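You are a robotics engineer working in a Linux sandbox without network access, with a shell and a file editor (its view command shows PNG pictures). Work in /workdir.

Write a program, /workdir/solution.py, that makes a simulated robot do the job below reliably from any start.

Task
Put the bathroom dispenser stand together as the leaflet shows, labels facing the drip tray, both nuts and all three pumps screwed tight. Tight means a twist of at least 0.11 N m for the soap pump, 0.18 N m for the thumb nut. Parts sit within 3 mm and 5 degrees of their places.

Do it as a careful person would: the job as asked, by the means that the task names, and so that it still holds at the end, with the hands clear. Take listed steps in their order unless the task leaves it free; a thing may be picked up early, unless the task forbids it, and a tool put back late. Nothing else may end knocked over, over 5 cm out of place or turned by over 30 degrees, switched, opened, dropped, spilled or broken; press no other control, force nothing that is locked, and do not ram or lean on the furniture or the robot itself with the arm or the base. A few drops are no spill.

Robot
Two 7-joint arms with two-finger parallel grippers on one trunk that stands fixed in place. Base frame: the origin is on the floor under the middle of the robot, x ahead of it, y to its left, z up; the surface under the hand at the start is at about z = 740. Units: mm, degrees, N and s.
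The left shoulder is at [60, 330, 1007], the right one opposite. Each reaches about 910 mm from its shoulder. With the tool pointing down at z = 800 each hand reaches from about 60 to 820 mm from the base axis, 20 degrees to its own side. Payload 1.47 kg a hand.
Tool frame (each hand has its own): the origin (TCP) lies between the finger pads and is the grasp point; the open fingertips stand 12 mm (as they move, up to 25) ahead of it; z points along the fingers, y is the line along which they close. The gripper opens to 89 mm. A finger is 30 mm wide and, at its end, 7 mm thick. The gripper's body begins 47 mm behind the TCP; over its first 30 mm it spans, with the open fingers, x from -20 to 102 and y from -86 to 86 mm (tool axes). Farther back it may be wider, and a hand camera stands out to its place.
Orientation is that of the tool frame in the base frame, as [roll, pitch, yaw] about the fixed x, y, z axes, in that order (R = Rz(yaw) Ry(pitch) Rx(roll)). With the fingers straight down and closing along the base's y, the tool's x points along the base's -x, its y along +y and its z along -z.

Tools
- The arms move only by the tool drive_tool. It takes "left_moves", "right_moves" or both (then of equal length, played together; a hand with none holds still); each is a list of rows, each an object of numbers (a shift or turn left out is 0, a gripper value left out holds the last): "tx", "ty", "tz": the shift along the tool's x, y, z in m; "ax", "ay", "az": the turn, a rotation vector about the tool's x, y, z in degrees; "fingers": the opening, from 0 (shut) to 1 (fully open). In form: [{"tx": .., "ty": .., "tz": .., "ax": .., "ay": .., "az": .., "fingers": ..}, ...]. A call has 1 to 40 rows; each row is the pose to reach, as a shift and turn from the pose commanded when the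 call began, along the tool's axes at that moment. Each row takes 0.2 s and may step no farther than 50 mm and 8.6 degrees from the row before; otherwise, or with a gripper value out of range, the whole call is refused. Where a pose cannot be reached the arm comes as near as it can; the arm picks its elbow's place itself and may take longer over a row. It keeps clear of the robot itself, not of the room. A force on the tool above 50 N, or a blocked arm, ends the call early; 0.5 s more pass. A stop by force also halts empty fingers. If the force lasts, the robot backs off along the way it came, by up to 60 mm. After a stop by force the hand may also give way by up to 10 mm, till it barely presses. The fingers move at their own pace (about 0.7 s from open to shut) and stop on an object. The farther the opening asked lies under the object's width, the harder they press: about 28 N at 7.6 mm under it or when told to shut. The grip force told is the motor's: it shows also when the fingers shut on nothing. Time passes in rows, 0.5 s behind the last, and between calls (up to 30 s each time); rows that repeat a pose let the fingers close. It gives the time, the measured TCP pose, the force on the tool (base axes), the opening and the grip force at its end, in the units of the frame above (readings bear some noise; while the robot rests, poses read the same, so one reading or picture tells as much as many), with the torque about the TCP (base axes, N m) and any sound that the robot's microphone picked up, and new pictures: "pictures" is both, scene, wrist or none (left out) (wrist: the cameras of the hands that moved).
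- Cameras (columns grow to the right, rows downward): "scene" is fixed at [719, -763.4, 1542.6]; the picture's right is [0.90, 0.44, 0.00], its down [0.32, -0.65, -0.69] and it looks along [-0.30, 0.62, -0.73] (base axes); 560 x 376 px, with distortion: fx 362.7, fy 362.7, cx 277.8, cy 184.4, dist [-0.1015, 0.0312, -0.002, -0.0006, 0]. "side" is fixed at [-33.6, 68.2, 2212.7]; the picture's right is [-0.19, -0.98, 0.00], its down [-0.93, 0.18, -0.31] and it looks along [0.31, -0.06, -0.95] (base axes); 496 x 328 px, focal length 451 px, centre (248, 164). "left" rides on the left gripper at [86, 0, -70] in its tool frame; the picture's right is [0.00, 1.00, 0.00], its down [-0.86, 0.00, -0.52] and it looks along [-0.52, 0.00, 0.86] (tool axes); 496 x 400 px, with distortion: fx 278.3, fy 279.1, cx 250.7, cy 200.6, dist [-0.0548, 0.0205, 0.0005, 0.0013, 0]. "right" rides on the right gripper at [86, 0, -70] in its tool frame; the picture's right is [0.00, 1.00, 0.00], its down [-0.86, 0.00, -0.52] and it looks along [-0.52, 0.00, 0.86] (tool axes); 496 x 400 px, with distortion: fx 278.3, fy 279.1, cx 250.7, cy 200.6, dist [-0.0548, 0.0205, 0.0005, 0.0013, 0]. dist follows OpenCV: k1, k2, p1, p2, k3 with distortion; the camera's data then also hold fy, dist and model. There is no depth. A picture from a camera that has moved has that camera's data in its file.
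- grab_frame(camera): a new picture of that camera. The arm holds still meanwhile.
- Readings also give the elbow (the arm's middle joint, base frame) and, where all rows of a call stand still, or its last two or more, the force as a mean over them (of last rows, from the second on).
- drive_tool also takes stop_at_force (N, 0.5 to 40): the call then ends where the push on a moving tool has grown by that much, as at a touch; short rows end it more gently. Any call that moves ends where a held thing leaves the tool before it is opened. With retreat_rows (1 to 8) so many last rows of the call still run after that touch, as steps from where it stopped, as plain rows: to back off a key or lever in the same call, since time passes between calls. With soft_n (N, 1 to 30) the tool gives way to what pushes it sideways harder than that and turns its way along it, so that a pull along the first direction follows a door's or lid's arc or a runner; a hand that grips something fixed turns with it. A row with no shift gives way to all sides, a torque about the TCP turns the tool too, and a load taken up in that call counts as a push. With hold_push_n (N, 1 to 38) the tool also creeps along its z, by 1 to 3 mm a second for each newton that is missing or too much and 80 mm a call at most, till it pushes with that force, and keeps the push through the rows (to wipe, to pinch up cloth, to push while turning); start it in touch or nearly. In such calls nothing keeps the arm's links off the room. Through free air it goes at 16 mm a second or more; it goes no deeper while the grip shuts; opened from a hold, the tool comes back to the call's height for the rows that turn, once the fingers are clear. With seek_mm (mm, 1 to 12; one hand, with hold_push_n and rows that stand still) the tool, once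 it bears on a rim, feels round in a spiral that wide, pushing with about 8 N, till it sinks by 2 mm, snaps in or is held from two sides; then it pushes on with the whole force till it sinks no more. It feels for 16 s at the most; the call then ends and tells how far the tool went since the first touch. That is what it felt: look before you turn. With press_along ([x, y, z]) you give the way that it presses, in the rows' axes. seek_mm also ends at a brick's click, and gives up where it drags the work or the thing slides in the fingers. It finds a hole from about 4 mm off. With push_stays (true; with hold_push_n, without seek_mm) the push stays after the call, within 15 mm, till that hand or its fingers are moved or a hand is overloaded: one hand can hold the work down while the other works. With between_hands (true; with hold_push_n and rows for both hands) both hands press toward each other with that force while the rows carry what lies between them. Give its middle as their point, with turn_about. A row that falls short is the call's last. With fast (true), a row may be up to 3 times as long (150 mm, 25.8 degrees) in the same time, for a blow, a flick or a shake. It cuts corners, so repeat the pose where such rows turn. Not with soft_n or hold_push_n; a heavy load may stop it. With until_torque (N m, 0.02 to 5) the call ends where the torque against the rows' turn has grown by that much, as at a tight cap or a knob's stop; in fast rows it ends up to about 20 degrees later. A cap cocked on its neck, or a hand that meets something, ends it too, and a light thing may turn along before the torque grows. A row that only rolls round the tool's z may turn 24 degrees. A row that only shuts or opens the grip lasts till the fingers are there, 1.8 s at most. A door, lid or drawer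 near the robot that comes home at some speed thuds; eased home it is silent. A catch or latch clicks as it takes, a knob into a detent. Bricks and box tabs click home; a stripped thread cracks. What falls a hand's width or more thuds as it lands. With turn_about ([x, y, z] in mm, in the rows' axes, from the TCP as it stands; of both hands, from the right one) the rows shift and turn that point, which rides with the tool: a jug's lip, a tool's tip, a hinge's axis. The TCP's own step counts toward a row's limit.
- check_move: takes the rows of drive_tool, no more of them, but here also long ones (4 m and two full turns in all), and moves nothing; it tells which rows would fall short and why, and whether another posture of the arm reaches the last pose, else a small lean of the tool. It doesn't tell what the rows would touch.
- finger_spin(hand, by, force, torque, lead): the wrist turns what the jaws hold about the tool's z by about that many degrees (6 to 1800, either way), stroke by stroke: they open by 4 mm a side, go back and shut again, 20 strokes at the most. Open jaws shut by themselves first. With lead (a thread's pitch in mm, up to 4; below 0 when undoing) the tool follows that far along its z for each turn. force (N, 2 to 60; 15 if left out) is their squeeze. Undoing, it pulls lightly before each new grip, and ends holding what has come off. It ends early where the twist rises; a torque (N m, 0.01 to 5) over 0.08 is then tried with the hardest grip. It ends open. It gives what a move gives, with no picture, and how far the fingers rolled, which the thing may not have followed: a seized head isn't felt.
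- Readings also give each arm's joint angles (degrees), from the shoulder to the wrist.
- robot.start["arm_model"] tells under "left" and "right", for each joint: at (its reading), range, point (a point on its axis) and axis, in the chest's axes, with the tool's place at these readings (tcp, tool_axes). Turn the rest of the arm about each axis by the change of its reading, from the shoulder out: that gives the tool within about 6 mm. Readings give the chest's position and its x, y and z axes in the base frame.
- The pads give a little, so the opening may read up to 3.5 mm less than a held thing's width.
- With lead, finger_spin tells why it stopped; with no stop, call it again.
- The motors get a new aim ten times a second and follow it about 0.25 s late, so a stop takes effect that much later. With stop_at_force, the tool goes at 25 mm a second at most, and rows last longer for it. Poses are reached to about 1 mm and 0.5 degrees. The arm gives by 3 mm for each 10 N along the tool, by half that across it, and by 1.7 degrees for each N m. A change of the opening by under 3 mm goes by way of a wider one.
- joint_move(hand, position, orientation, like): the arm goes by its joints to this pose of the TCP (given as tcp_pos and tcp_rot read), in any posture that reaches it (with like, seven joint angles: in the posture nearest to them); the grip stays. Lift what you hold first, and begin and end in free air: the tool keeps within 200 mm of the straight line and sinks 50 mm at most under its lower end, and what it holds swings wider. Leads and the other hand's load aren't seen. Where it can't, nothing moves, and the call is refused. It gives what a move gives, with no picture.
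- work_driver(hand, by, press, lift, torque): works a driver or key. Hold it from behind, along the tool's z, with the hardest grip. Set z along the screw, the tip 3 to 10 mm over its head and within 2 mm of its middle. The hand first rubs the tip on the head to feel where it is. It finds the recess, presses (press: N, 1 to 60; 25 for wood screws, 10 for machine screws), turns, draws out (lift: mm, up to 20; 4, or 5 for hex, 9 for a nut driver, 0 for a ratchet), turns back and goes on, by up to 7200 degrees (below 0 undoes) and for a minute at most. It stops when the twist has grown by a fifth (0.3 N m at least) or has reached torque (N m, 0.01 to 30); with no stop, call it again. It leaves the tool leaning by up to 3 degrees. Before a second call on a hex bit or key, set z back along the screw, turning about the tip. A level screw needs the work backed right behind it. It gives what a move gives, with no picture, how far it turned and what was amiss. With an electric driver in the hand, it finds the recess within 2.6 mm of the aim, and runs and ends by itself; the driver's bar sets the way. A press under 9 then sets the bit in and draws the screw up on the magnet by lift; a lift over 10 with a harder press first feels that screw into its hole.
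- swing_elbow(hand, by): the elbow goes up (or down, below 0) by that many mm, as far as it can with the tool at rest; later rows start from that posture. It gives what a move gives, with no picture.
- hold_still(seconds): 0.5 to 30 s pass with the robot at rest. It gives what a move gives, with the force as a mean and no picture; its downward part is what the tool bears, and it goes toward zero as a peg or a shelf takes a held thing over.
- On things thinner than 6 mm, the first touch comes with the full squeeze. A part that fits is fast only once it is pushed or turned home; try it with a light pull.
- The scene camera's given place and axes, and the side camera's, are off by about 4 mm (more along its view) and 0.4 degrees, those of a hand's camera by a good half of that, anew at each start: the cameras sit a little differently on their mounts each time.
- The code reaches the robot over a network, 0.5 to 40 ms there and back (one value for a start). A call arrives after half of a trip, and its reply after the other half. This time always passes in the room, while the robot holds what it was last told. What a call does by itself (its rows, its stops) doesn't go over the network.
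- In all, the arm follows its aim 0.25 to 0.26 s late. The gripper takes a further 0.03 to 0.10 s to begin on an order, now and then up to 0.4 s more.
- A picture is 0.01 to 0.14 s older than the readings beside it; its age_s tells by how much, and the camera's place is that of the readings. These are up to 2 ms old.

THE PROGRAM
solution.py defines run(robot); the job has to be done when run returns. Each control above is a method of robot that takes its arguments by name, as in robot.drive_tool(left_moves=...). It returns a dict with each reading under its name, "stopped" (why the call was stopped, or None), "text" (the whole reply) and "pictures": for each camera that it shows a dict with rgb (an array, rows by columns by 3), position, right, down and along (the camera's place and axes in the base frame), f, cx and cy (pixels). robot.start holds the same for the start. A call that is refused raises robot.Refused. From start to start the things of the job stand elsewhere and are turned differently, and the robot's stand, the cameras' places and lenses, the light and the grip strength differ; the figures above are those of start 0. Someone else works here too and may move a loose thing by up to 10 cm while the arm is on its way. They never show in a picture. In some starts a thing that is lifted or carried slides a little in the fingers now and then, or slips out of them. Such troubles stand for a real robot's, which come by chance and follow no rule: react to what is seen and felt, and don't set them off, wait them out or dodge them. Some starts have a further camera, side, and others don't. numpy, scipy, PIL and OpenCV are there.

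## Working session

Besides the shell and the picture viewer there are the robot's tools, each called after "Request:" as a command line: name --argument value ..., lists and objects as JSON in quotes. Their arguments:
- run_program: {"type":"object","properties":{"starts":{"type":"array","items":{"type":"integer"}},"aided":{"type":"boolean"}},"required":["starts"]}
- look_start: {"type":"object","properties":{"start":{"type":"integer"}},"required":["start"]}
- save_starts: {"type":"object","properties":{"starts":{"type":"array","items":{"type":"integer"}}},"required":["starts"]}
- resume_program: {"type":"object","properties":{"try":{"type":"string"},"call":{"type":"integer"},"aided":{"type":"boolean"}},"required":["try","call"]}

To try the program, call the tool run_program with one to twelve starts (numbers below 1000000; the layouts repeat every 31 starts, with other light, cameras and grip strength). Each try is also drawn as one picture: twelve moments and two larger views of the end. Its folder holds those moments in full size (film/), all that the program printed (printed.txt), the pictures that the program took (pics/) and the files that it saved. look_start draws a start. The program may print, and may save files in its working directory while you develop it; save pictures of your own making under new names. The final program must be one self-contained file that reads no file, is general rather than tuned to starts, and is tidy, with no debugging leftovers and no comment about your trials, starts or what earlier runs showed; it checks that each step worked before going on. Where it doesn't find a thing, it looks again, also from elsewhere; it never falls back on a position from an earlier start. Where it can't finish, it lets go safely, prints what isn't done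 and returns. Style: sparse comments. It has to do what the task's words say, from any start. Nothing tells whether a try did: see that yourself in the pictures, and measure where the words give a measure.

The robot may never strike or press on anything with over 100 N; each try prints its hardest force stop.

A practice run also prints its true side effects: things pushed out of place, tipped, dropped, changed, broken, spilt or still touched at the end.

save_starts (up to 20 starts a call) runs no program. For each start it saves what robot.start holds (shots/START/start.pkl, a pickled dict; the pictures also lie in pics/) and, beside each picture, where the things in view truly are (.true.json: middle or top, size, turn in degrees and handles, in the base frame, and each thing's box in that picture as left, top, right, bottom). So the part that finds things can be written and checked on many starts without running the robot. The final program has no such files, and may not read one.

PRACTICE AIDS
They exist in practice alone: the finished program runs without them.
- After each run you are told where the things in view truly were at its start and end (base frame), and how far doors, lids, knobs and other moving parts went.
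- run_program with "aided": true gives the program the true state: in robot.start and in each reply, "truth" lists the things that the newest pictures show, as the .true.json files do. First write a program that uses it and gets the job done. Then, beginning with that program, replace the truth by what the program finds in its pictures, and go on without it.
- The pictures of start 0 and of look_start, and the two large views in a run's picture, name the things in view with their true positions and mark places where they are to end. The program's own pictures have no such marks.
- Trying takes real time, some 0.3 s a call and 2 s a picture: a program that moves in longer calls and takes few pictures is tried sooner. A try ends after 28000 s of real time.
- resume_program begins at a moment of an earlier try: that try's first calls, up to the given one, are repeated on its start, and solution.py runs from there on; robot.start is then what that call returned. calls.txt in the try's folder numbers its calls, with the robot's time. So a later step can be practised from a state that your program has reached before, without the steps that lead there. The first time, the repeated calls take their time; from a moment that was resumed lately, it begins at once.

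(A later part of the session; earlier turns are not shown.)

```bash
cd /workdir; cat /tmp/mock1.txt | grep -v "Gimbal\|reply =" | cut -c1-260; sed -n 1,135p runs/024_start29/log.txt | cut -c1-230
```

```text
4 cpu42 t751 c360 p57 drag[-100,20]0 tray:r0 sham:l0 cond:l0 wash:l0 bar:l0 nut:l15* nut:l0 nut:r0* nut:l0 pump:l27>75 pump:r29>75 pump:r15>75
5 cpu26 t680 c327 p50 drag[-120,-40]0 tray:r0 sham:l15 cond:l0 wash:l0 bar:l0 nut:r0 nut:r0 pump:l12>90 pump:r17>90 pump:r27>75
6 cpu52 t699 c344 p52 tray:r0 sham:l0 cond:l0 wash:l0 bar:l0 nut:r0 nut:l0 pump:r32>75 pump:r30>60 pump:r18*>18 pump:r42>60
7 cpu67 t711 c349 p59 drag[-120,0]1 nut:r0* drag[-120,0]0 tray:r0 sham:r0 cond:l0 wash:l0 bar:l0 nut:l0 nut:l0 pump:r4w4*>4 pump:r12>90 pump:r27>75 pump:r42>60
8 cpu62 t729 c354 p56 drag[-140,20]1 sham:r0* drag[-140,20]0 tray:r0 sham:r0 cond:l0 wash:l0 bar:l0 nut:l0* nut:r0 nut:r0 pump:r27>75 pump:l27>75 pump:r15w23>0
9 cpu39 t768 c366 p59 drag[-80,-20]1 pump:r12*>12 drag[-80,-20]0 tray:r0 sham:l30 cond:r15 wash:l0 bar:l15 nut:r15* nut:r0 nut:l15* nut:l0 pump:r32>75 pump:r42>60 pump:r17>90
10 cpu31 t711 c329 p50 drag[-100,-20]0 tray:r0 sham:r15 cond:r0 wash:l0 bar:l0 nut:r0 nut:r0 pump:l42x>60 pump:l15>75 pump:r30>60
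11 cpu24 t675 c330 p52 pump:r27*>27 tray:r0 sham:l0 cond:l0 wash:l0 bar:l0 nut:l0 nut:r0 pump:l42>60 pump:l28>45 pump:r42>60
the soap pump cannot be taken
the soap pump cannot be taken
the soap pump cannot be taken
the soap pump cannot be taken
the soap pump cannot be taken
Not done: pump of the shampoo, pump of the conditioner, pump of the body wash
12 cpu44 t459 c196 p41 drag[-120,100]0 tray:r0 sham:l15 cond:l0 wash:l0 bar:l0 nut:l0 nut:r0* nut:l0
13 cpu21 t713 c352 p55 tray:r0 sham:l0 cond:l0 wash:l15 bar:l0 nut:l0 nut:r30* nut:r0 pump:r22>90 pump:r12*>12 pump:r17>90 pump:r29>75
14 cpu20 t708 c340 p55 tray:r0x sham:l0 cond:l0 wash:l0 bar:l0 nut:l30* nut:l0 nut:r0 pump:r27*>18 pump:r27>75 pump:l42>60 pump:r19>60
15 cpu16 t672 c326 p50 tray:r0x sham:l0 cond:l0 wash:l0 bar:l0 nut:l0 nut:r0 pump:r12>90 pump:r32>75 pump:r19>75
16 cpu16 t721 c341 p52 tray:r0 sham:l0 cond:l0 wash:r0 bar:l0 nut:l0 nut:r0 pump:l29>90 pump:r4*>4 pump:l27>75 pump:r44>60
17 cpu19 t671 c325 p49 tray:r0 sham:l0 cond:l0 wash:l0 bar:l0 nut:r0 nut:r0 pump:r13>90 pump:r3>90 pump:r22>90
18 cpu28 t731 c342 p55 tray:l0 sham:l0 cond:l0 wash:l15 bar:l0 nut:l0 pump:r33w4*>33 nut:r30* nut:r0 pump:r42>60 pump:r30>60 pump:r32>75
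the stand cannot be brought within reach
the stand cannot be brought within reach
the stand cannot be brought within reach
the stand cannot be brought within reach
the stand cannot be brought within reach
Not done: bringing the stand within reach, drip tray, shampoo, conditioner, body wash, lock bar, thumb nut 1, thumb nut 2, pump of the shampoo, pump of the conditioner, pump of the body wash
19 cpu8 t62 c16 p12 drag? drag? drag? drag? drag?
20 cpu20 t658 c319 p49 tray:r0 sham:l0 cond:l0 wash:l0 bar:l0 nut:r0 nut:r0 pump:r22x>90 pump:r12>90 pump:r17x>90
21 cpu39 t731 c352 p54 drag[-20,-200]1 pump:r4*>4 drag[-20,-200]0 tray:r0 sham:l0 cond:l15 wash:l30 bar:l15 nut:r0 nut:r0 pump:r22>75 pump:r29>90 pump:l27>75
22 cpu20 t723 c351 p53 drag[-120,-20]0 tray:r0 sham:l0 cond:r0 wash:r0 bar:l15 nut:r0 nut:r30* nut:r0 pump:r27>75 pump:r22>60 pump:r30>60
23 cpu20 t676 c327 p49 tray:r0 sham:r0 cond:l0 wash:l0 bar:l0 nut:r0 nut:l0 pump:r12>90 pump:r3>90 pump:r18>75
24 cpu18 t668 c326 p49 tray:r15 sham:l15 cond:l0 wash:l0 bar:l0 nut:l0 nut:l0 pump:r12>90 pump:r27>90 pump:l42>60
25 cpu25 t708 c333 p52 tray:r0 sham:r0 cond:l0 wash:r0 bar:l0 nut:r0 nut:r0 pump:r30*>49 pump:l27>75 pump:r12>90 pump:r42>60
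26 cpu21 t684 c329 p51 tray:r0 sham:l0 cond:l0 wash:l0 bar:l0 nut:r0 nut:l0 pump:r42>60 pump:r27>75 pump:r15>75
27 cpu27 t736 c351 p59 tray:r0x sham:l15* sham:l0 cond:l0 wash:l0 bar:l0 nut:r15* nut:r0 nut:r0 pump:r4*>4 pump:l12>90 pump:r30>45 pump:r30>60
the thumb nut cannot be taken
the thumb nut cannot be taken
the thumb nut cannot be taken
the thumb nut cannot be taken
the thumb nut cannot be taken
Not done: thumb nut 1, thumb nut 2, pump of the shampoo, pump of the conditioner, pump of the body wash
28 cpu12 t185 c80 p30 tray:r0 sham:l0 cond:l0 wash:l30 bar:l0
the stand cannot be brought within reach
the stand cannot be brought within reach
the stand cannot be brought within reach
the stand cannot be brought within reach
the stand cannot be brought within reach
Not done: bringing the stand within reach, drip tray, shampoo, conditioner, body wash, lock bar, thumb nut 1, thumb nut 2, pump of the shampoo, pump of the conditioner, pump of the body wash
30 cpu16 t64 c16 p12 drag? drag? drag? drag? drag?
the stand cannot be brought within reach
the stand cannot be brought within reach
the stand cannot be brought within reach
the stand cannot be brought within reach
the stand cannot be brought within reach
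Not done: bringing the stand within reach, drip tray, shampoo, conditioner, body wash, lock bar, thumb nut 1, thumb nut 2, pump of the shampoo, pump of the conditioner, pump of the body wash
1 cpu27 t62 c16 p12 drag? drag? drag? drag? drag?
   0    0.0  get_bearings
   1    3.4   > r joint0   @[ 299.6 -560.  1149.6] q[-42 -26  -1 112   0  94  -3] F[ 0.2 -0.2 -0.2] T[0.01, 0.01, 0.02] w88.8
   2    6.9   > l joint0   @[ 299.8  559.5 1149.9] q[-41 -26  -2 112  -1  94  -3] F[ 0.3 -0.2  0.1] T[-0.01, 0.03, 0.0] w88.6
   3    9.9   > r drive12 [-197.3 -395.7   89.5   10.9   29.9  -39. ]  @[ 402.3 -129.6 1059.7] q[ -8 -46  38 143  17  48  19] F[-0.1 -0.6  0.8] T[0.05, -0.03, 0.02] w0.0
   4    9.9   look right [ 439.1 -129.6 1164.3]
   5   12.2   > r drive8 [222.5  -0.  134.4   0.   -0.   -0. ]  @[ 664.6 -128.5 1058.9] q[-30  18  58  99 -38  47  44] F[-0.3  0.4 -0.4] T[-0.02, -0.03, 0.01] w0.0
   6   12.2   look right [ 701.9 -128.6 1163.3]
   7   14.4   > r drive8 [ -0.1 300.    0.    0.   -0.    0. ]  @[ 661.  -429.5 1059.4] q[-76  10  69 109  -7  36  -6] F[ 0.1 -0.1  0.7] T[-0.02, 0.03, 0.02] w0.0
   8   14.4   look right [ 697.7 -429.2 1164. ]
   9   16.6   > r drive7 [-222.6   10.  -134.4    0.     0.    -0. ]  @[ 400.8 -438.7 1060.7] q[-62 -54  26 148  47  64 -56] F[ 0.  -0.3 -0.4] T[0.02, 0.01, 0.02] w0.0
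  10   16.6   look right [ 437.4 -438.6 1165.3]
  11   18.9   > r drive8 [ -42.   120.  -130.   -10.9  -29.8   39. ]  @[ 299.6 -559.2 1149.9] q[-88 -32  29 111  15  97 -20] F[0.  0.3 0.1] T[0.0, -0.04, -0.01] w0.0
  12   21.9   > l drive12 [-197.3  395.7   89.5  -10.9   29.9   39. ]  @[ 402.6  129.3 1061.4] q[ -7 -46  38 143  16  48  20] F[ 0.7 -0.1  0.6] T[-0.01, 0.01, -0.02] w0.1
  13   21.9   look left [ 439.4  129.3 1166. ]
  14   24.3   > l drive8 [222.5   0.  134.4  -0.   -0.    0. ]  @[ 663.4  130.3 1062.1] q[-29  17  58  99 -37  47  43] F[ 0.  -0.3  0.7] T[0.0, -0.02, -0.01] w0.1
  15   24.3   look left [ 700.7  129.9 1166.5]
  16   26.6   > l drive8 [  -0. -300.   -0.   -0.    0.   -0.]  @[ 663.8  427.7 1061.1] q[-76  11  69 108  -8  37  -5] F[-1.3 -0.1  0.6] T[0.04, 0.02, 0.04] w0.1
  17   26.6   look left [ 700.6  427.8 1165.7]
  18   28.8   > l drive7 [-222.5  -10.  -134.4   -0.     0.     0. ]  @[ 402.9  440.3 1061.8] q[-62 -53  26 148  46  63 -56] F[-0.1  0.2 -0.4] T[0.0, 0.02, -0.01] w0.1
  19   28.8   look left [ 439.3  439.6 1166.5]
  19   28.8        search 0.58 
  19   28.8   = spot True leaflet [927.3 182.2 834.4] yaw-88.4 tilt60.0 cpu5
  19   28.8        search 0.40 
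  19   28.8   = spot True pump holder [ 650.3 -443.7  779. ] yaw111.4 tilt0.0 cpu2
  19   28.8        search 0.52 
  19   28.8   = spot True lock bar [594.4 262.9 757. ] yaw93.4 tilt0.0 | true [595.0, 262.0, 757.0] -86.0 0 err[-0.6  0.9  0. ] cpu2
  19   28.8        search 0.45 
  19   28.8   = spot True drip tray [ 400.8 -491.8  748. ] yaw104.1 tilt0.0 | true [404.0, -509.0, 748.0] -75.0 0 err[-3.2 17.2  0. ] 
  19   28.8        search 0.49 
  19   28.8   = spot True stand [ 481.2 -103.5  803. ] yaw-84.7 tilt0.0 | true [480.0, -104.0, 803.0] -85.0 0 err[1.2 0.5 0. ] cpu7
  19   28.8        search 0.38 
  19   28.8   = spot True shampoo [397.2 115.4 798.5] yaw19.4 tilt0.0 | true [395.0, 117.0, 798.0] -71.0 0 err[ 2.2 -1.6  0.5] cpu3
  19   28.8        search 0.39 
  19   28.8   = spot True conditioner [475.4 239.3 798.5] yaw41.7 tilt0.0 | true [476.0, 238.0, 798.0] -136.0 0 err[-0.6  1.3  0.5] cpu5
  19   28.8        search 0.43 
  19   28.8   = spot True body wash [ 370.4 -165.8  798.5] yaw86.9 tilt0.0 | true [369.0, -166.0, 798.0] -7.0 0 err[1.4 0.2 0.5] cpu5
  19   28.8        search 0.72 
  19   28.8   = spot True soap pump [621.9 -18.3 752.3] yaw-10.3 tilt91.1 | true [621.0, -19.0, 752.0] -8.0 90 err[0.9 0.7 0.3] cpu10
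  19   28.8        search 0.67 
  19   28.8   = spot True soap pump [ 389.4 -298.6  757.4] yaw153.9 tilt104.5 | true [385.0, -297.0, 758.0] 133.0 102 err[ 4.4 -1.6 -0.6] cpu11
  19   28.8        search 0.62 
  19   28.8   = spot True soap pump [ 782.6 -352.9  771.4] yaw62.5 tilt103.0 | true [785.0, -349.0, 758.0] -75.0 102 err[-2.4 -3.9 13.4] cpu11
  19   28.8        search 0.70 
  19   28.8   = spot True thumb nut [ 309.4 -340.7  748.7] yaw0.0 tilt0.0 | true [309.0, -340.0, 749.0] 140.0 0 err[ 0.4 -0.7 -0.3] 
  19   28.8        search 0.68 
  19   28.8   = spot True thumb nut [592.  -84.6 748.7] yaw-0.0 tilt0.0 | true [590.0, -85.0, 749.0] 93.0 0 err[ 2.   0.4 -0.3] cpu2
  20   62.9   > l drive17 [ 20.4 453.6 217.4 -69.1   4.8  98.2]  @[532.2 -15.5 885.7] q[-18  43  54  97   6  57 -97] F[-0.7  0.5 -0.5] T[-0.02, -0.01, -0.02] w0.1
  21   62.9   look left [519.2 -35.5 994. ]
  22   65.4   > l drive8 [102.6  -2.3  32.5 -10.  -39.1  28.9]  @[ 485.  -101.3  925.1] q[ 13  36  44  85 -26  70 -89] F[ 0.3 -0.3 -0.6] T[0.01, 0.05, 0.03] w0.1
  23   65.4   look left [ 408.5 -143.9  993.2]
  24   68.8   > l drive13 [  4.6   4.6  -0.1  -1.4  -0.  -90. ]  @[479.7 -99.8 924. ] q[ 24  31  28  86 -15  68  -5] F[ 0.  -0.5  0.3] T[0.02, -0.01, -0.04] w0.1
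  25   68.8   look left [ 522.6 -176.2  992. ]
  26   73.8   > l drive20 [-664.  -175.2 -215.5   -0.8    0.6 -100. ]  @[ 299.1  561.9 1150.1] q[-30 -26 -10 111  -4  94   1] F[-0.9 -0.5  0.4] T[0.02, -0.03, -0.03] w0.1
  27   77.3   > r drive14 [-108.4 -449.   233.4    3.6  -20.7   19.8]  @[ 505.9 -147.2  915.3] q[-103  -26  107  112   46   76   46] F[ 0.2 -0.1 -0.6] T[0.11, 0.0, -0.02] w0.0
  28   77.3   look right [ 560.8 -240.8  954.6]
  29   82.2   > r drive21 [ -45.1    2.3    8.8  -28.3    7.  -147.6]  @[ 481.3 -108.6  925. ] q[-39  11  70 119 -13  58 -52] F[ 0.4 -0.3  0.8] T[0.06, 0.01, -0.01] w0.0
  30   82.2   look right [481.  -20.5 999.5]
  31   85.7   > r drive14 [  4.7 -49.2   7.8 -17.  -15.7 -88.8]  @[ 430.  -103.5  916.8] q[ -15  -20   51  146    7   30 -149] F[-1.   0.7  0. ] T[-0.03, -0.01, 0.0] w0.0
  32   85.7   look right [ 321.5 -104.   956.1]
  32   85.7  = get_bearings  cpu77
  32   85.7  known leaflet [927.3 182.2 834.4] yaw-88.4 tilt60.0
  32   85.7  known pump holder [ 648.4 -443.9  779. ] yaw111.4 tilt0.0 | true [648.0, -445.0, 779.0] -69.0 0 err[0.4 1.1 0. ]
  32   85.7  known bar rest [594.4 262.9 747. ] yaw93.4 tilt0.0 | true [595.0, 262.0, 747.0] -86.0 0 err[-0.6  0.9  0. ]
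  32   85.7  known stand [ 479.3 -103.5  803. ] yaw-84.7 tilt0.0 | true [480.0, -104.0, 803.0] -85.0 0 err[-0.7  0.5  0. ]
  32   85.7  known lock bar [594.8 261.1 757. ] yaw94.0 tilt0.0 | true [595.0, 262.0, 757.0] -86.0 0 err[-0.2 -0.9  0. ]
  32   85.7  known drip tray [ 399.  -492.7  748. ] yaw104.4 tilt0.0 | true [404.0, -509.0, 748.0] -75.0 0 err[-5.  16.3  0. ]
  32   85.7  known shampoo [394.5 116.9 798.5] yaw19.7 tilt0.0 | true [395.0, 117.0, 798.0] -71.0 0 err[-0.5 -0.1  0.5]
  32   85.7  known conditioner [475.6 237.4 798.5] yaw44.0 tilt0.0 | true [476.0, 238.0, 798.0] -136.0 0 err[-0.4 -0.6  0.5]
  32   85.7  known body wash [ 369.5 -166.6  798.5] yaw82.8 tilt0.0 | true [369.0, -166.0, 798.0] -7.0 0 err[ 0.5 -0.6  0.5]
  32   85.7  known soap pump [621.9 -18.3 752.3] yaw-10.3 tilt91.1 | true [621.0, -19.0, 752.0] -8.0 90 err[0.9 0.7 0.3]
  32   85.7  known soap pump [ 389.4 -298.6  757.4] yaw153.9 tilt104.5 | true [385.0, -297.0, 758.0] 133.0 102 err[ 4.4 -1.6 -0.6]
  32   85.7  known soap pump [ 782.6 -352.9  771.4] yaw62.5 tilt103.0 | true [785.0, -349.0, 758.0] -75.0 102 err[-2.4 -3.9 13.4]
  32   85.7  known thumb nut [ 309.  -339.9  748.7] yaw0.0 tilt0.0 | true [309.0, -340.0, 749.0] 140.0 0 err[-0.   0.1 -0.3]
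  32   85.7  known thumb nut [589.9 -84.7 748.7] yaw0.0 tilt0.0 | true [590.0, -85.0, 749.0] 93.0 0 err[-0.1  0.3 -0.3]
  32   85.7  mounts [[-0.36, 1.13, -3.18, -0.09, 0.02, -0.09], [1.76, -1.49, 1.12, -0.16, 0.08, -0.46]] [[311.4220882038643, 814.5056600052167], [-570.7214499969557, 388.1554611511749]]
  32   85.7  draw_stand_near
  32   85.7  = draw_stand_near  
  32   85.7  known leaflet [927.3 182.2 834.4] yaw-88.4 tilt60.0
  32   85.7  known pump holder [ 648.4 -443.9  779. ] yaw111.4 tilt0.0 | true [648.0, -445.0, 779.0] -69.0 0 err[0.4 1.1 0. ]
  32   85.7  known bar rest [594.4 262.9 747. ] yaw93.4 tilt0.0 | true [595.0, 262.0, 747.0] -86.0 0 err[-0.6  0.9  0. ]
  32   85.7  known stand [ 479.3 -103.5  803. ] yaw-84.7 tilt0.0 | true [480.0, -104.0, 803.0] -85.0 0 err[-0.7  0.5  0. ]
  32   85.7  known lock bar [594.8 261.1 757. ] yaw94.0 tilt0.0 | true [595.0, 262.0, 757.0] -86.0 0 err[-0.2 -0.9  0. ]
  32   85.7  known drip tray [ 399.  -492.7  748. ] yaw104.4 tilt0.0 | true [404.0, -509.0, 748.0] -75.0 0 err[-5.  16.3  0. ]
  32   85.7  known shampoo [394.5 116.9 798.5] yaw19.7 tilt0.0 | true [395.0, 117.0, 798.0] -71.0 0 err[-0.5 -0.1  0.5]
  32   85.7  known conditioner [475.6 237.4 798.5] yaw44.0 tilt0.0 | true [476.0, 238.0, 798.0] -136.0 0 err[-0.4 -0.6  0.5]
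  32   85.7  known body wash [ 369.5 -166.6  798.5] yaw82.8 tilt0.0 | true [369.0, -166.0, 798.0] -7.0 0 err[ 0.5 -0.6  0.5]
  32   85.7  known soap pump [621.9 -18.3 752.3] yaw-10.3 tilt91.1 | true [621.0, -19.0, 752.0] -8.0 90 err[0.9 0.7 0.3]
  32   85.7  known soap pump [ 389.4 -298.6  757.4] yaw153.9 tilt104.5 | true [385.0, -297.0, 758.0] 133.0 102 err[ 4.4 -1.6 -0.6]
  32   85.7  known soap pump [ 782.6 -352.9  771.4] yaw62.5 tilt103.0 | true [785.0, -349.0, 758.0] -75.0 102 err[-2.4 -3.9 13.4]
  32   85.7  known thumb nut [ 309.  -339.9  748.7] yaw0.0 tilt0.0 | true [309.0, -340.0, 749.0] 140.0 0 err[-0.   0.1 -0.3]
  32   85.7  known thumb nut [589.9 -84.7 748.7] yaw0.0 tilt0.0 | true [590.0, -85.0, 749.0] 93.0 0 err[-0.1  0.3 -0.3]
  32   85.7  mounts [[-0.36, 1.13, -3.18, -0.09, 0.02, -0.09], [1.76, -1.49, 1.12, -0.16, 0.08, -0.46]] [[311.4220882038643, 814.5056600052167], [-570.7214499969557, 388.1554611511749]]
  32   85.7  install drip tray [ 399.  -492.7  748. ] yaw104.4 tilt0.0 | true [404.0, -509.0, 748.0] -75.0 0 err[-5.  16.3  0. ]
  32   85.7   bring drip tray [ 399.  -492.7  748. ] yaw104.4 tilt0.0 | true [404.0, -509.0, 748.0] -75.0 0 err[-5.  16.3  0. ]
  32   85.7    = plan_step  drip tray [ 399.  -492.7  748. ] yaw104.4 tilt0.0 | true [404.0, -509.0, 748.0] -75.0 0 err[-5.  16.3  0. ] 
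  33   95.9    > r drive13 [  54.9 -388.9   52.1   13.8   17.8   74.7]  @[ 399.2 -494.   850.1] q[ -53   -8   28  146    5   41 -134] F[0.8 0.5 0. ] T[-0.02, 0.0, 0.01] w47.9
  34   95.9    look right [ 377.4 -410.7  924. ]
  34   95.9         edge_support 0.54 
  34   95.9         shade_support 0.71 
  34   95.9    = confirm True drip tray [ 400.8 -499.6  748. ] yaw105.0 tilt0.0 | true [404.0, -509.0, 748.0] -75.0 0 err[-3.2  9.4  0. ] 
  34   95.9    take drip tray [ 400.8 -499.6  748. ] yaw105.0 tilt0.0 | true [404.0, -509.0, 748.0] -75.0 0 err[-3.2  9.4  0. ] pick(right w34 at[ 0.   0.  33.4] z[ 0.  0. -1.] lift[ 0.  0. 45.])
  35   97.0     > r drive1 [-7.2 -0.  -0.  -0.  -0.  -0.6]  @[ 401.  -500.8  848.2] q[ -54   -6   27  145    4   41 -135] F[ 0.3 -0.6  0. ] T[-0.01, -0.02, -0.01] w47.9
  36  100.3     > r drive3 [ 0.  0. 70. -0. -0. -0.] {'stop_at_force': 6} @[ 400.8 -499.   778.6] q[ -53    6   26  147   -6   28 -127] F[-0.1 -0.1 -0.6] T[0.0, 0.06, 0.02] w47.9
  37  101.0     > r drive1 [-0.6 -0.2  5.2 -0.  -0.  -0. ] {'stop_at_force': 6} @[ 401.1 -499.   773. ] q[ -53    7   25  147   -7   27 -127] F[-0.2 -0.3  0.4] T[0.0, 0.0, -0.02] w47.9
  38  102.8     > r drive1 [0. 0. 0. 0. 0. 0.]  @[ 401.1 -499.   773.1] q[ -53    7   25  147   -7   27 -127] F[ 0.6 -0.2  0.7] T[0.0, 0.02, 0.0] w33.8
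  39  105.2     > r drive2 [ -0.  -0. -45.  -0.  -0.  -0.] {'stop_at_force': 14} @[ 401.8 -498.9  818.9] q[ -52   -2   26  146    1   35 -132] F[ 0.   0.1 -0.7] T[0.04, 0.0, -0.01] w33.8
  39  105.2    = take  drip tray [ 400.8 -499.6  748. ] yaw105.0 tilt0.0 | true [404.0, -509.0, 748.0] -75.0 0 err[-3.2  9.4  0. ] 
  39  105.2    put drip tray [ 400.8 -499.6  748. ] yaw105.0 tilt0.0 | true [404.0, -509.0, 748.0] -75.0 0 err[-3.2  9.4  0. ] grasp([ 0.   0.  33.4] z[0.0, 0.0, -1.0]) place([ 448.4 -106.4  752. ] base=stand)
  40  109.2     > r drive16 [368.3 147.8  -6.2   0.   -0.    9.7]  @[ 449.8 -103.9  823.9] q[-27  17  58 131 -22  42 -49] F[0.  0.5 0.1] T[0.0, 0.0, 0.0] w33.8
  41  109.2     look right [440.8 -18.1 897.6]
  41  109.2          best_fit 0.62 
  41  109.2     = in_hand grasp([-0.9 -1.3 30.1] z[0.03, 0.04, -1.0]) drip tray [ 449.3 -103.7  801.7] yaw95.3 tilt2.7 | true [451.0, -114.0, 798.0] -84.0 0 err[-1.7 10.3  3.7] 
  41  109.2          fit 0.63 stand [ 480.2 -104.1  803. ] yaw-84.7 tilt0.0 | true [480.0, -104.0, 803.0] -85.0 0 err[ 0.2 -0.1  0. ]
  41  109.2          edge_support 0.63 
  41  109.2          shade_support 0.32 
  41  109.2     = confirm True stand [ 480.2 -104.1  803. ] yaw-84.7 tilt0.0 | true [480.0, -104.0, 803.0] -85.0 0 err[ 0.2 -0.1  0. ] 
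  42  110.4     > r drive1 [-1.6  2.3  6.3  2.   1.5 -0.2]  @[ 452.2 -105.7  817.6] q[-28  20  57 130 -22  43 -51] F[ 0.8  0.1 -0.6] T[0.03, -0.02, -0.02] w33.8
  42  110.4     lower grasp([-0.9 -1.3 30.1] z[0.03, 0.04, -1.0]) place([ 449.4 -107.   752. ] base=stand) False
  43  111.9      > r drive1 [-0.5  0.7 20.  -0.   0.  -0. ] {'stop_at_force': 6} @[ 450.5 -107.4  797.9] q[-25  22  54 131 -25  40 -49] F[-0.4 -1.   0.1] T[0.02, -0.03, -0.01] w33.8
  44  112.6      > r drive1 [-0.1  0.1  4.   0.  -0.   0. ] {'stop_at_force': 6} @[ 451.3 -107.5  794.9] q[-24  23  53 130 -26  40 -48] F[-0.9  1.   0. ] T[0.03, 0.03, -0.01] w33.8
  45  113.3      > r drive1 [-0.2 -0.5  0.8 -0.  -0.  -0. ] {'stop_at_force': 6} @[ 450.3 -107.5  793.5] q[-24  23  53 131 -26  39 -48] F[-0.2  0.2 -0.5] T[0.01, -0.01, -0.02] w33.8
  46  114.0      > r drive1 [-0.2  0.4 -0.6 -0.   0.  -0. ] {'stop_at_force': 6} @[ 449.8 -107.7  794.3] q[-24  23  53 131 -26  40 -48] F[0.1 0.1 0. ] T[-0.03, 0.0, -0.05] w33.8
  47  114.8      > r drive1 [-0.1  1.   0.2 -0.  -0.  -0. ] {'stop_at_force': 6} @[ 451.3 -108.4  793.1] q[-24  23  53 130 -26  40 -48] F[-0.6  0.1  1.3] T[-0.09, -0.02, 0.0] w33.8
  48  115.5      > r drive1 [ 0.8 -0.5 -1.  -0.   0.  -0. ] {'stop_at_force': 6} @[ 450.8 -107.5  794. ] q[-24  23  53 130 -26  40 -48] F[ 0.9  0.  -0.3] T[0.02, -0.02, 0.0] w33.8
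  49  116.2      > r drive1 [-0.4 -0.3  4.7  0.   0.   0. ] {'stop_at_force': 6} @[ 450.5 -107.7  791.8] q[-23  23  52 130 -27  40 -47] F[-0.5  0.7  5.2] T[-0.43, -0.1, -0.03] w33.8
  50  117.3      > r drive1 [-0.1  0.3  1.7  0.3  0.7  0.2] {'stop_at_force': 6} @[ 450.5 -107.9  791.7] q[-24  23  52 130 -26  40 -48] F[-1.7 -0.3  3.4] T[-0.07, -0.03, -0.02] w33.8 stopped in row 1 (right hand): the force on the
  50  117.3     = lower False 
  51  118.2     > r drive2 [  0.7  -0.6 -26.4   0.    0.4   0.1]  @[ 448.7 -108.5  817.8] q[-28  19  57 131 -20  42 -52] F[ 0.3  0.  -0.8] T[0.03, 0.0, -0.02] w33.8
  52  118.2     look right [442.8 -24.5 893.9]
  52  118.2          best_fit 0.58 
  52  118.2     = in_hand grasp([-3.1 -1.4 29.8] z[0.04, 0.04, -1.0]) drip tray [ 447.1 -105.9  796. ] yaw95.4 tilt1.0 | true [449.0, -118.0, 792.0] -84.0 2 err[-1.9 12.1  4. ] 
  52  118.2          fit 0.61 stand [ 480.6 -106.7  803. ] yaw-84.6 tilt0.0 | true [480.0, -104.0, 803.0] -85.0 0 err[ 0.6 -2.7  0. ]
  52  118.2          edge_support 0.61 
  52  118.2          shade_support 0.55 
  52  118.2     = confirm True stand [ 480.6 -106.7  803. ] yaw-84.6 tilt0.0 | true [480.0, -104.0, 803.0] -85.0 0 err[ 0.6 -2.7  0. ] 
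```

```bash
cd /workdir; for s in 29 13; do grep -n -B3 -m3 '!! put\|!! bring' runs/024_start$s/log.txt | grep -v "known" | cut -c1-420 | tail -9; echo; done; grep -h "stopped\|short" runs/024_start*/log.txt | grep -v "the force on the" | cut -c1-450 | head -20
```

```text
187-  86  179.5     = lower False 
188-  87  180.4     > r drive2 [  1.3   5.4 -28.   -0.    0.8  -1.5]  @[ 452.2 -115.4  814.3] q[-29  18  56 132 -15  40 -58] F[-0.3  0.2  0. ] T[-0.02, 0.01, -0.02] w33.8
189:  87  180.4    !! put the drip tray does not go home
190:  87  180.4   !! bring the drip tray does not go home
--
408- 213  335.6     = read_label  conditioner [475.6 237.4 798.5] yaw-136.0 tilt0.0 | true [476.0, 238.0, 798.0] -136.0 0 err[-0.4 -0.6  0.5] 
409- 213  335.6    = plan_step  conditioner [475.6 237.4 798.5] yaw-136.0 tilt0.0 | true [476.0, 238.0, 798.0] -136.0 0 err[-0.4 -0.6  0.5] 
410- 214  340.7    > r drive20 [-513.1 -245.8 -237.9    0.7    0.3  135.7]  @[ 298.9 -567.8 1143.7] q[-64 -26  13 112   6  94 -11] F[-0.9 -0.3 -0.1] T[0.02, 0.03, 0.0] w0.0
411: 214  340.7   !! bring the right arm was stopped on its way

208- 104  205.9     = lower False 
209- 105  206.8     > l drive2 [ -9.4  -8.1 -26.1  -0.2  -0.2  -0.9]  @[499.6  55.4 812.4] q[ -3  24  38 120 -28  40 -97] F[ 0.5 -0.6 -0.4] T[-0.03, -0.03, 0.0] w34.0
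210: 105  206.8    !! put the drip tray does not go home
211: 105  206.8   !! bring the drip tray does not go home
--
340- 175  288.4    = take  shampoo [523.9 349.6 798.5] yaw10.5 tilt0.0 | true [524.0, 349.0, 798.0] 11.0 0 err[-0.1  0.6  0.5] 
341- 175  288.4    put shampoo [523.9 349.6 798.5] yaw10.5 tilt0.0 | true [524.0, 349.0, 798.0] 11.0 0 err[-0.1  0.6  0.5] grasp([ 0.   0.  85.5] z[0.0, 0.0, -1.0]) place([589.4  41.7 752. ] base=stand)
342- 176  290.8     > l drive27 [  8.  316.  -13.9  -0.    0.  159.4]  @[ 546.5  308.2 1003.6] q[-10   2  12 108  -1  70 -11] F[-0.4 -1.5 -0.6] T[0.12, 0.0, -0.01] w0.0 stopped in row 8 (left hand): the held thing left the tool; the commanded pose is now the measured one
343: 176  290.8    !! put the left arm was stopped on its way

 273  515.8     > l drive2 [ -0.  -0. -45.   0.  -0.  -0.] {'stop_at_force': 14} @[432.9 329.4 827. ] q[  2  -4  -2 148   0  36 -75] F[-0.5 -0.7  0.2] T[0.0, 0.01, 0.0] w0.2 stopped in row 2 (left hand): the held thing left the tool; the commanded pose is now the measured one
 176  290.8     > l drive27 [  8.  316.  -13.9  -0.    0.  159.4]  @[ 546.5  308.2 1003.6] q[-10   2  12 108  -1  70 -11] F[-0.4 -1.5 -0.6] T[0.12, 0.0, -0.01] w0.0 stopped in row 8 (left hand): the held thing left the tool; the commanded pose is now the measured one
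 176  290.8    !! put the left arm was stopped on its way
 176  290.8   !! bring the left arm was stopped on its way
 176  290.8  !! install the left arm was stopped on its way
 312  494.5      > l drive2 [0. 0. 0. 0. 0. 0.] {'hold_push_n': 9, 'seek_mm': 4, 'press_along': [0.08889429686644151, 0.0034768321545969663, 0.9960349971877442]} @[529.7   6.3 877.3] q[27 26  7 97  2 59 63] F[-0.3 -0.4  1.2] T[0.04, -0.06, 0.03] w38.1 the left tool went since the first touch: [-1.0, 1.2, -10.2] stopped in row 2 (left hand): it sank and bears again, or is held from two sides; the commanded pose is now the measured one
 376  600.6    > l drive14 [  0.   0.   0.   0.   0. 320.] {'hold_push_n': 4, 'until_torque': 0.13} @[636.8  70.3 881.4] q[  7  38  24  80 -17  64 -82] F[ 2.  -1.1  0.3] T[-0.15, 0.04, -0.04] w26.4 stopped in row 13 (left hand): the torque grew by the amount asked; the commanded pose is now the measured one
 469  743.7    > r drive14 [  0.   0.   0.   0.   0. 320.] {'hold_push_n': 4, 'until_torque': 0.13} @[420.2 -57.8 882.8] q[ 20   3  17 128   0  49  85] F[-0.1  1.2 -0.1] T[-0.15, 0.19, -0.04] w26.2 stopped in row 12 (right hand): the torque grew by the amount asked; the commanded pose is now the measured one
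  75  154.8      > r drive2 [0. 0. 0. 0. 0. 0.] {'hold_push_n': 9, 'seek_mm': 4, 'press_along': [-0.08541692313736748, 0.03650978680476717, 0.9956761444913782]} @[ 451.2 -115.6  791.6] q[-26  21  52 133 -22  36 -53] F[-0.6  0.2 -0.3] T[0.02, 0.0, 0.02] w33.8 the right tool went since the first touch: [-1.6, -2.9, -7.6] stopped in row 2 (right hand): it sank and bears again, or is held from two sides; the commanded pose is now the measured one
 143  244.6      > r drive2 [0. 0. 0. 0. 0. 0.] {'hold_push_n': 9, 'seek_mm': 4, 'press_along': [0.012217000835247169, 0.038384944192293186, 0.9991883410798719]} @[ 449.8 -107.6  791.1] q[-22  22  51 131 -29  39 -44] F[-0.9 -1.3  0.8] T[-0.06, -0.05, -0.05] w34.1 the right tool went since the first touch: [-1.7, -1.0, -6.6] stopped in row 2 (right hand): it sank and bears again, or is held from two sides; the commanded pose is now the measured on
 214  340.7   !! bring the right arm was stopped on its way
 214  340.7  !! install the right arm was stopped on its way
 222  357.0     > l drive15 [262.8 217.7 -11.7   0.   -0.  -51.4]  @[514.1 -60.  999. ] q[25 26 20 78 -9 77 44] F[-1.4 -2.1  0.7] T[0.19, -0.14, 0.0] w0.0 heard: thud stopped in row 12 (left hand): the held thing left the tool; the commanded pose is now the measured one
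 222  357.0    !! put the left arm was stopped on its way
 222  357.0   !! bring the left arm was stopped on its way
 222  357.0  !! install the left arm was stopped on its way
 223  358.2   !! hunt the left arm was stopped on its way
 223  358.2  !! recover the left arm was stopped on its way
```

View /workdir/runs/024_start13/film.png

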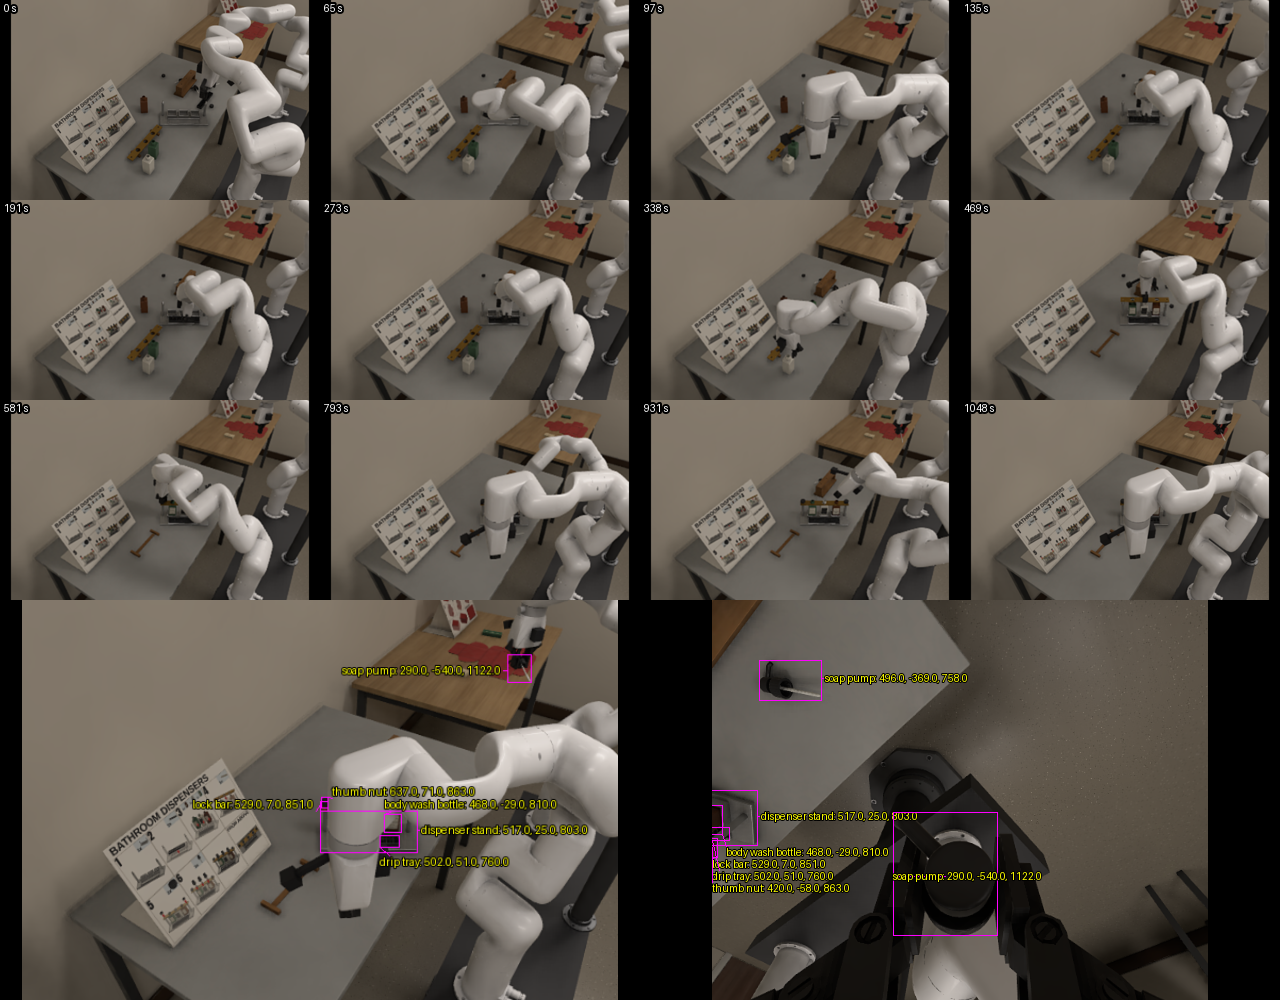

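```bash
cd /workdir; cat > tools/lg.sh <<'E'
#!/bin/bash
# lg.sh run from to [grep -v pattern]
awk -v a=$2 -v b=$3 '$1>=a && $1<=b' /workdir/runs/$1*/log.txt | grep -v "known\|${4:-zzzz}" | sed -e 's/  */ /g; s/\[ /[/g; s/ \]/]/g; s/stopped in row \([0-9]*\) ([a-z]* hand): /STOP\1 /; s/; the commanded pose is now the measured one//; s/{.stop_at_force.: /{f/; s/drive/d/; s/ tilt0.0//; s/press_along[^]]*]//; s/-0\.\([] ]\)/0\1/g; s/\([0-9]\)\.\([] ]\)/\1\2/g; s/hold_push_n/hp/; s/until_torque/ut/; s/the force on the tool//' | cut -c1-${W:-210}
E
chmod +x tools/lg.sh; tools/lg.sh 024_start0 226 240; echo; tools/lg.sh 024_start29 221 224; echo;  tools/lg.sh 024_start13 176 186 "support"
```

```text
 226 439.6 look right [485.2 -70.4 966.8]
 226 439.6 fit 0.59 body wash [508.5 -156 810.5] yaw-164.2 | true [509.0, -156.0, 810.0] -164.0 0 err[-0.5 0 0.5]
 226 439.6 = sits True body wash [508.5 -156 810.5] yaw-164.2 | true [509.0, -156.0, 810.0] -164.0 0 err[-0.5 0 0.5] 
 226 439.6 = install body wash [508.5 -156 810.5] yaw-164.2 | true [509.0, -156.0, 810.0] -164.0 0 err[-0.5 0 0.5] 
 226 439.6 install lock bar [442.1 298.6 757] yaw109.1 | true [442.0, 298.0, 757.0] -71.0 0 err[0.1 0.6 0]
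 226 439.6 bring lock bar [442.1 298.6 757] yaw109.1 | true [442.0, 298.0, 757.0] -71.0 0 err[0.1 0.6 0]
 226 439.6 = plan_step lock bar [442.1 298.6 757] yaw109.1 | true [442.0, 298.0, 757.0] -71.0 0 err[0.1 0.6 0] 
 227 445.2 > r d22 [-332.4 -309.1 -255.1 0.1 -0.1 145.6] @[299.4 -559.8 1148.9] q[-20 -27 -16 112 -7 95 4] F[-0.2 0.4 0] T[0.01, 0.03, -0.01] w0.0
 228 449.2 > l d17 [-71.7 324.3 292.9 0 0 110.9] @[451.7 263.3 856.7] q[6 -4 4 141 0 43 -62] F[-0.9 -0.3 0.4] T[0.0, 0.05, -0.02] w51.4
 229 449.2 look left [479.2 181.7 928.3]
 229 449.2 edge_support 0.89 
 229 449.2 shade_support 0.79 
 229 449.2 = confirm True lock bar [442.1 298.6 757] yaw109.0 | true [442.0, 298.0, 757.0] -71.0 0 err[0.1 0.6 0] 
 229 449.2 take lock bar [442.1 298.6 757] yaw109.0 | true [442.0, 298.0, 757.0] -71.0 0 err[0.1 0.6 0] pick(left w38 at[-35 0 28.1] z[0 0 -1] lift[0 0 45])
 230 452.7 > l d3 [0.2 0.2 70 0 0 0.2] {f6} @[452.3 262.8 787.1] q[6 6 4 144 -1 30 -61] F[0 0 0] T[-0.02, 0.03, -0.01] w51.3
 231 453.4 > l d1 [-2.1 -2 5 0 0 0] {f6} @[454.2 265.5 781.6] q[5 8 4 144 -1 29 -61] F[0.8 0.5 0.2] T[0.01, 0.04, -0.01] w51.5
 232 454.9 > l d1 [0 0 0 0 0 0] @[454.7 266.1 784.2] q[5 7 4 144 -1 30 -61] F[-1.1 2 5.8] T[0.02, 0.04, 0.01] w0.2
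 233 456.5 > l d1 [0 0 0 0 0 0] @[455.1 266.4 783.9] q[5 7 4 143 -1 30 -61] F[0.2 0 -0.5] T[0.0, 0.0, -0.03] w51.7
 234 457.8 > l d4 [2.1 2 -75 0 0 0] @[452.4 263.9 858.1] q[5 -4 4 141 0 43 -62] F[0.3 0.2 -0.8] T[0.0, 0.0, 0.03] w51.7
 234 457.8 !! take the fingers missed the lock bar
 234 457.8 !! bring the fingers missed the lock bar
 234 457.8 !! install the fingers missed the lock bar
 234 457.8 recover
 235 460.7 > l d3 [0 0 -60 0 0 0] {f10} @[452.7 265.6 916.5] q[5 -10 4 136 1 54 -62] F[0 0.4 0.2] T[-0.01, 0.01, 0.01] w51.7
 235 460.7 = recover 
 235 460.7 install lock bar [442.1 298.6 757] yaw109.0 | true [442.0, 298.0, 757.0] -71.0 0 err[0.1 0.6 0]
 235 460.7 bring lock bar [442.1 298.6 757] yaw109.0 | true [442.0, 298.0, 757.0] -71.0 0 err[0.1 0.6 0]
 235 460.7 = plan_step lock bar [442.1 298.6 757] yaw109.0 | true [442.0, 298.0, 757.0] -71.0 0 err[0.1 0.6 0] 
 236 462.1 > l d3 [-0.1 -0.1 60 0 0 0] @[452 263.8 856.3] q[5 -4 4 141 0 43 -62] F[-1.2 -0.3 0] T[0.01, -0.01, 0.02] w51.7
 237 462.1 look left [479.9 182.2 927.8]
 237 462.1 edge_support 0.88 
 237 462.1 shade_support 0.73 
 237 462.1 = confirm True lock bar [448.7 299.9 757] yaw108.0 | true [448.0, 300.0, 757.0] -72.0 0 err[0.7 -0.1 0] 
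 237 462.1 take lock bar [448.7 299.9 757] yaw108.0 | true [448.0, 300.0, 757.0] -72.0 0 err[0.7 -0.1 0] pick(left w38 at[-35 0 28.1] z[0 0 -1] lift[0 0 45])
 238 463.1 > l d1 [1.1 -5.9 0 0 0 1] @[458.3 265.5 856.9] q[5 -3 4 140 0 43 -63] F[-0.2 0.3 -0.7] T[-0.01, 0.04, 0.0] w51.7
 239 466.4 > l d3 [0 0 70 0 0 0] {f6} @[457.9 264.7 787.2] q[5 7 4 143 -1 30 -62] F[0.2 0 -0.6] T[0.0, 0.04, 0.01] w51.7
 240 467.2 > l d1 [-1.3 -2.1 5.1 0 0 0] {f6} @[460.6 267.2 781.2] q[5 8 4 142 -1 29 -62] F[-0.2 0.5 0.5] T[-0.03, 0.02, -0.01] w51.7

 221 353.9 > l d2 [0 0 -45 0 0 0] {f14} @[477.8 239.1 872.5] q[1 0 11 134 0 46 -34] F[0.1 0.2 0.6] T[0.03, -0.01, -0.01] w21.4
 221 353.9 = take conditioner [476.2 237.7 798.5] yaw-136.1 | true [476.0, 238.0, 798.0] -136.0 0 err[0.2 -0.3 0.5] 
 221 353.9 put conditioner [476.2 237.7 798.5] yaw-136.1 | true [476.0, 238.0, 798.0] -136.0 0 err[0.2 -0.3 0.5] grasp([0 0 85.5] z[0.0, 0.0, -1.0]) place([501.8 -102.7 752] base=stand)
 222 357.0 > l d15 [262.8 217.7 -11.7 0 0 -51.4] @[514.1 -60 999] q[25 26 20 78 -9 77 44] F[-1.4 -2.1 0.7] T[0.19, -0.14, 0.0] w0.0 heard: thud STOP12 the held thing left the tool
 222 357.0 !! put the left arm was stopped on its way
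 222 357.0 !! bring the left arm was stopped on its way
 222 357.0 !! install the left arm was stopped on its way
 222 357.0 recover
 222 357.0 hunt conditioner None
 223 358.2 > l d2 [5.2 -0.3 -3.4 0.1 4.3 -1.4] @[523.7 -52.7 1002.6] q[26 24 19 82 -11 73 47] F[0.4 0 0] T[0.01, -0.02, 0.01] w0.0
 223 358.2 !! hunt the left arm was stopped on its way
 223 358.2 !! recover the left arm was stopped on its way
 224 362.6 > l d19 [-207.6 -615 -161.2 1.3 -3.9 -39.5] @[299.8 560.3 1150.7] q[-19 -27 -17 111 -8 95 5] F[0.4 0 0.7] T[-0.02, -0.05, 0.02] w0.0

 176 290.8 > l d27 [8 316 -13.9 0 0 159.4] @[546.5 308.2 1003.6] q[-10 2 12 108 -1 70 -11] F[-0.4 -1.5 -0.6] T[0.12, 0.0, -0.01] w0.0 STOP8 the held thing left the tool
 176 290.8 !! put the left arm was stopped on its way
 176 290.8 !! bring the left arm was stopped on its way
 176 290.8 !! install the left arm was stopped on its way
 176 290.8 recover
 176 290.8 hunt shampoo None
 177 292.3 > l d4 [4.9 -1.5 1.2 0.3 4.2 -14] @[551.8 310.9 1002.9] q[-10 0 12 112 0 64 3] F[0.4 0.8 0] T[-0.01, 0.02, -0.04] w0.0
 178 292.3 look left [627.9 313.2 1075.6]
 178 292.3 search 0.56 
 178 292.3 = spot True shampoo [525.6 349.5 798.5] yaw98.4 | true [526.0, 349.0, 798.0] 10.0 0 err[-0.4 0.5 0.5] 
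 178 292.3 = hunt shampoo [525.6 349.5 798.5] yaw98.4 | true [526.0, 349.0, 798.0] 10.0 0 err[-0.4 0.5 0.5] 
 178 292.3 = recover 
 178 292.3 install shampoo [525.6 349.5 798.5] yaw98.4 | true [526.0, 349.0, 798.0] 10.0 0 err[-0.4 0.5 0.5]
 178 292.3 bring shampoo [525.6 349.5 798.5] yaw98.4 | true [526.0, 349.0, 798.0] 10.0 0 err[-0.4 0.5 0.5]
 178 292.3 read_label shampoo [525.6 349.5 798.5] yaw98.4 | true [526.0, 349.0, 798.0] 10.0 0 err[-0.4 0.5 0.5]
 179 296.8 > l d12 [2 -98.9 72.9 -14.1 -31.7 -59.2] @[558 409.9 931.1] q[-20 27 2 88 20 89 37] F[0.9 -0.7 0.7] T[0.06, -0.04, 0.0] w0.0
 180 296.8 look left [607.5 501.5 946.8]
 180 296.8 = confirm True shampoo [525.8 348.7 798.5] yaw100.5 | true [526.0, 349.0, 798.0] 10.0 0 err[-0.2 -0.3 0.5] 
 180 296.8 = confirm True conditioner [496.7 436.5 798.5] yaw-0.1 | true [497.0, 437.0, 798.0] 91.0 0 err[-0.3 -0.5 0.5] 
 181 300.8 > l d14 [-57.7 67.1 34.5 46.2 0 77.3] @[583.8 318 929.8] q[-2 38 13 69 -18 102 -18] F[-0.6 0.8 0.3] T[0.02, -0.02, 0.02] w0.0
 182 300.8 look left [675.5 268.8 945.7]
 182 300.8 = confirm True shampoo [525.9 349.1 798.5] yaw100.6 | true [526.0, 349.0, 798.0] 10.0 0 err[-0.1 0.1 0.5] 
 182 300.8 = confirm True conditioner [496.8 436.5 798.5] yaw1.8 | true [497.0, 437.0, 798.0] 91.0 0 err[-0.2 -0.5 0.5] 
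 182 300.8 = read_label shampoo [525.9 349.1 798.5] yaw10.6 | true [526.0, 349.0, 798.0] 10.0 0 err[-0.1 0.1 0.5] 
 182 300.8 = plan_step shampoo [525.9 349.1 798.5] yaw10.6 | true [526.0, 349.0, 798.0] 10.0 0 err[-0.1 0.1 0.5] 
 183 304.0 > l d8 [-42.2 -0.5 59.4 -10.9 29.6 -39.6] @[525.2 351.7 900.9] q[-12 4 10 124 -1 52 9] F[-1 1 0.1] T[-0.03, 0.0, -0.01] w57.3
 184 304.0 look left [604.5 369.1 968]
 184 304.0 = confirm True shampoo [525.7 349.2 798.5] yaw10.2 | true [526.0, 349.0, 798.0] 10.0 0 err[-0.3 0.2 0.5] 
 184 304.0 = confirm True conditioner [496.9 436.5 798.5] yaw1.1 | true [497.0, 437.0, 798.0] 91.0 0 err[-0.1 -0.5 0.5] 
 184 304.0 take shampoo [525.7 349.2 798.5] yaw10.2 | true [526.0, 349.0, 798.0] 10.0 0 err[-0.3 0.2 0.5] pick(left w43.5 at[0 0 85.5] z[0 0 -1] lift[0 0 45])
 185 308.1 > l d3 [-0.2 0.1 70 0 0 0.5] {f6} @[525.9 351.7 832.4] q[-12 11 9 128 -3 41 10] F[-0.1 0.8 0.4] T[-0.04, 0.01, 0.02] w57.3
 186 308.9 > l d1 [-0.6 2.4 6.9 0 0 0] {f6} @[525.5 349 824.9] q[-12 12 9 128 -3 40 10] F[-1.1 -0.1 0] T[0.0, 0.0, -0.02] w57.3
```

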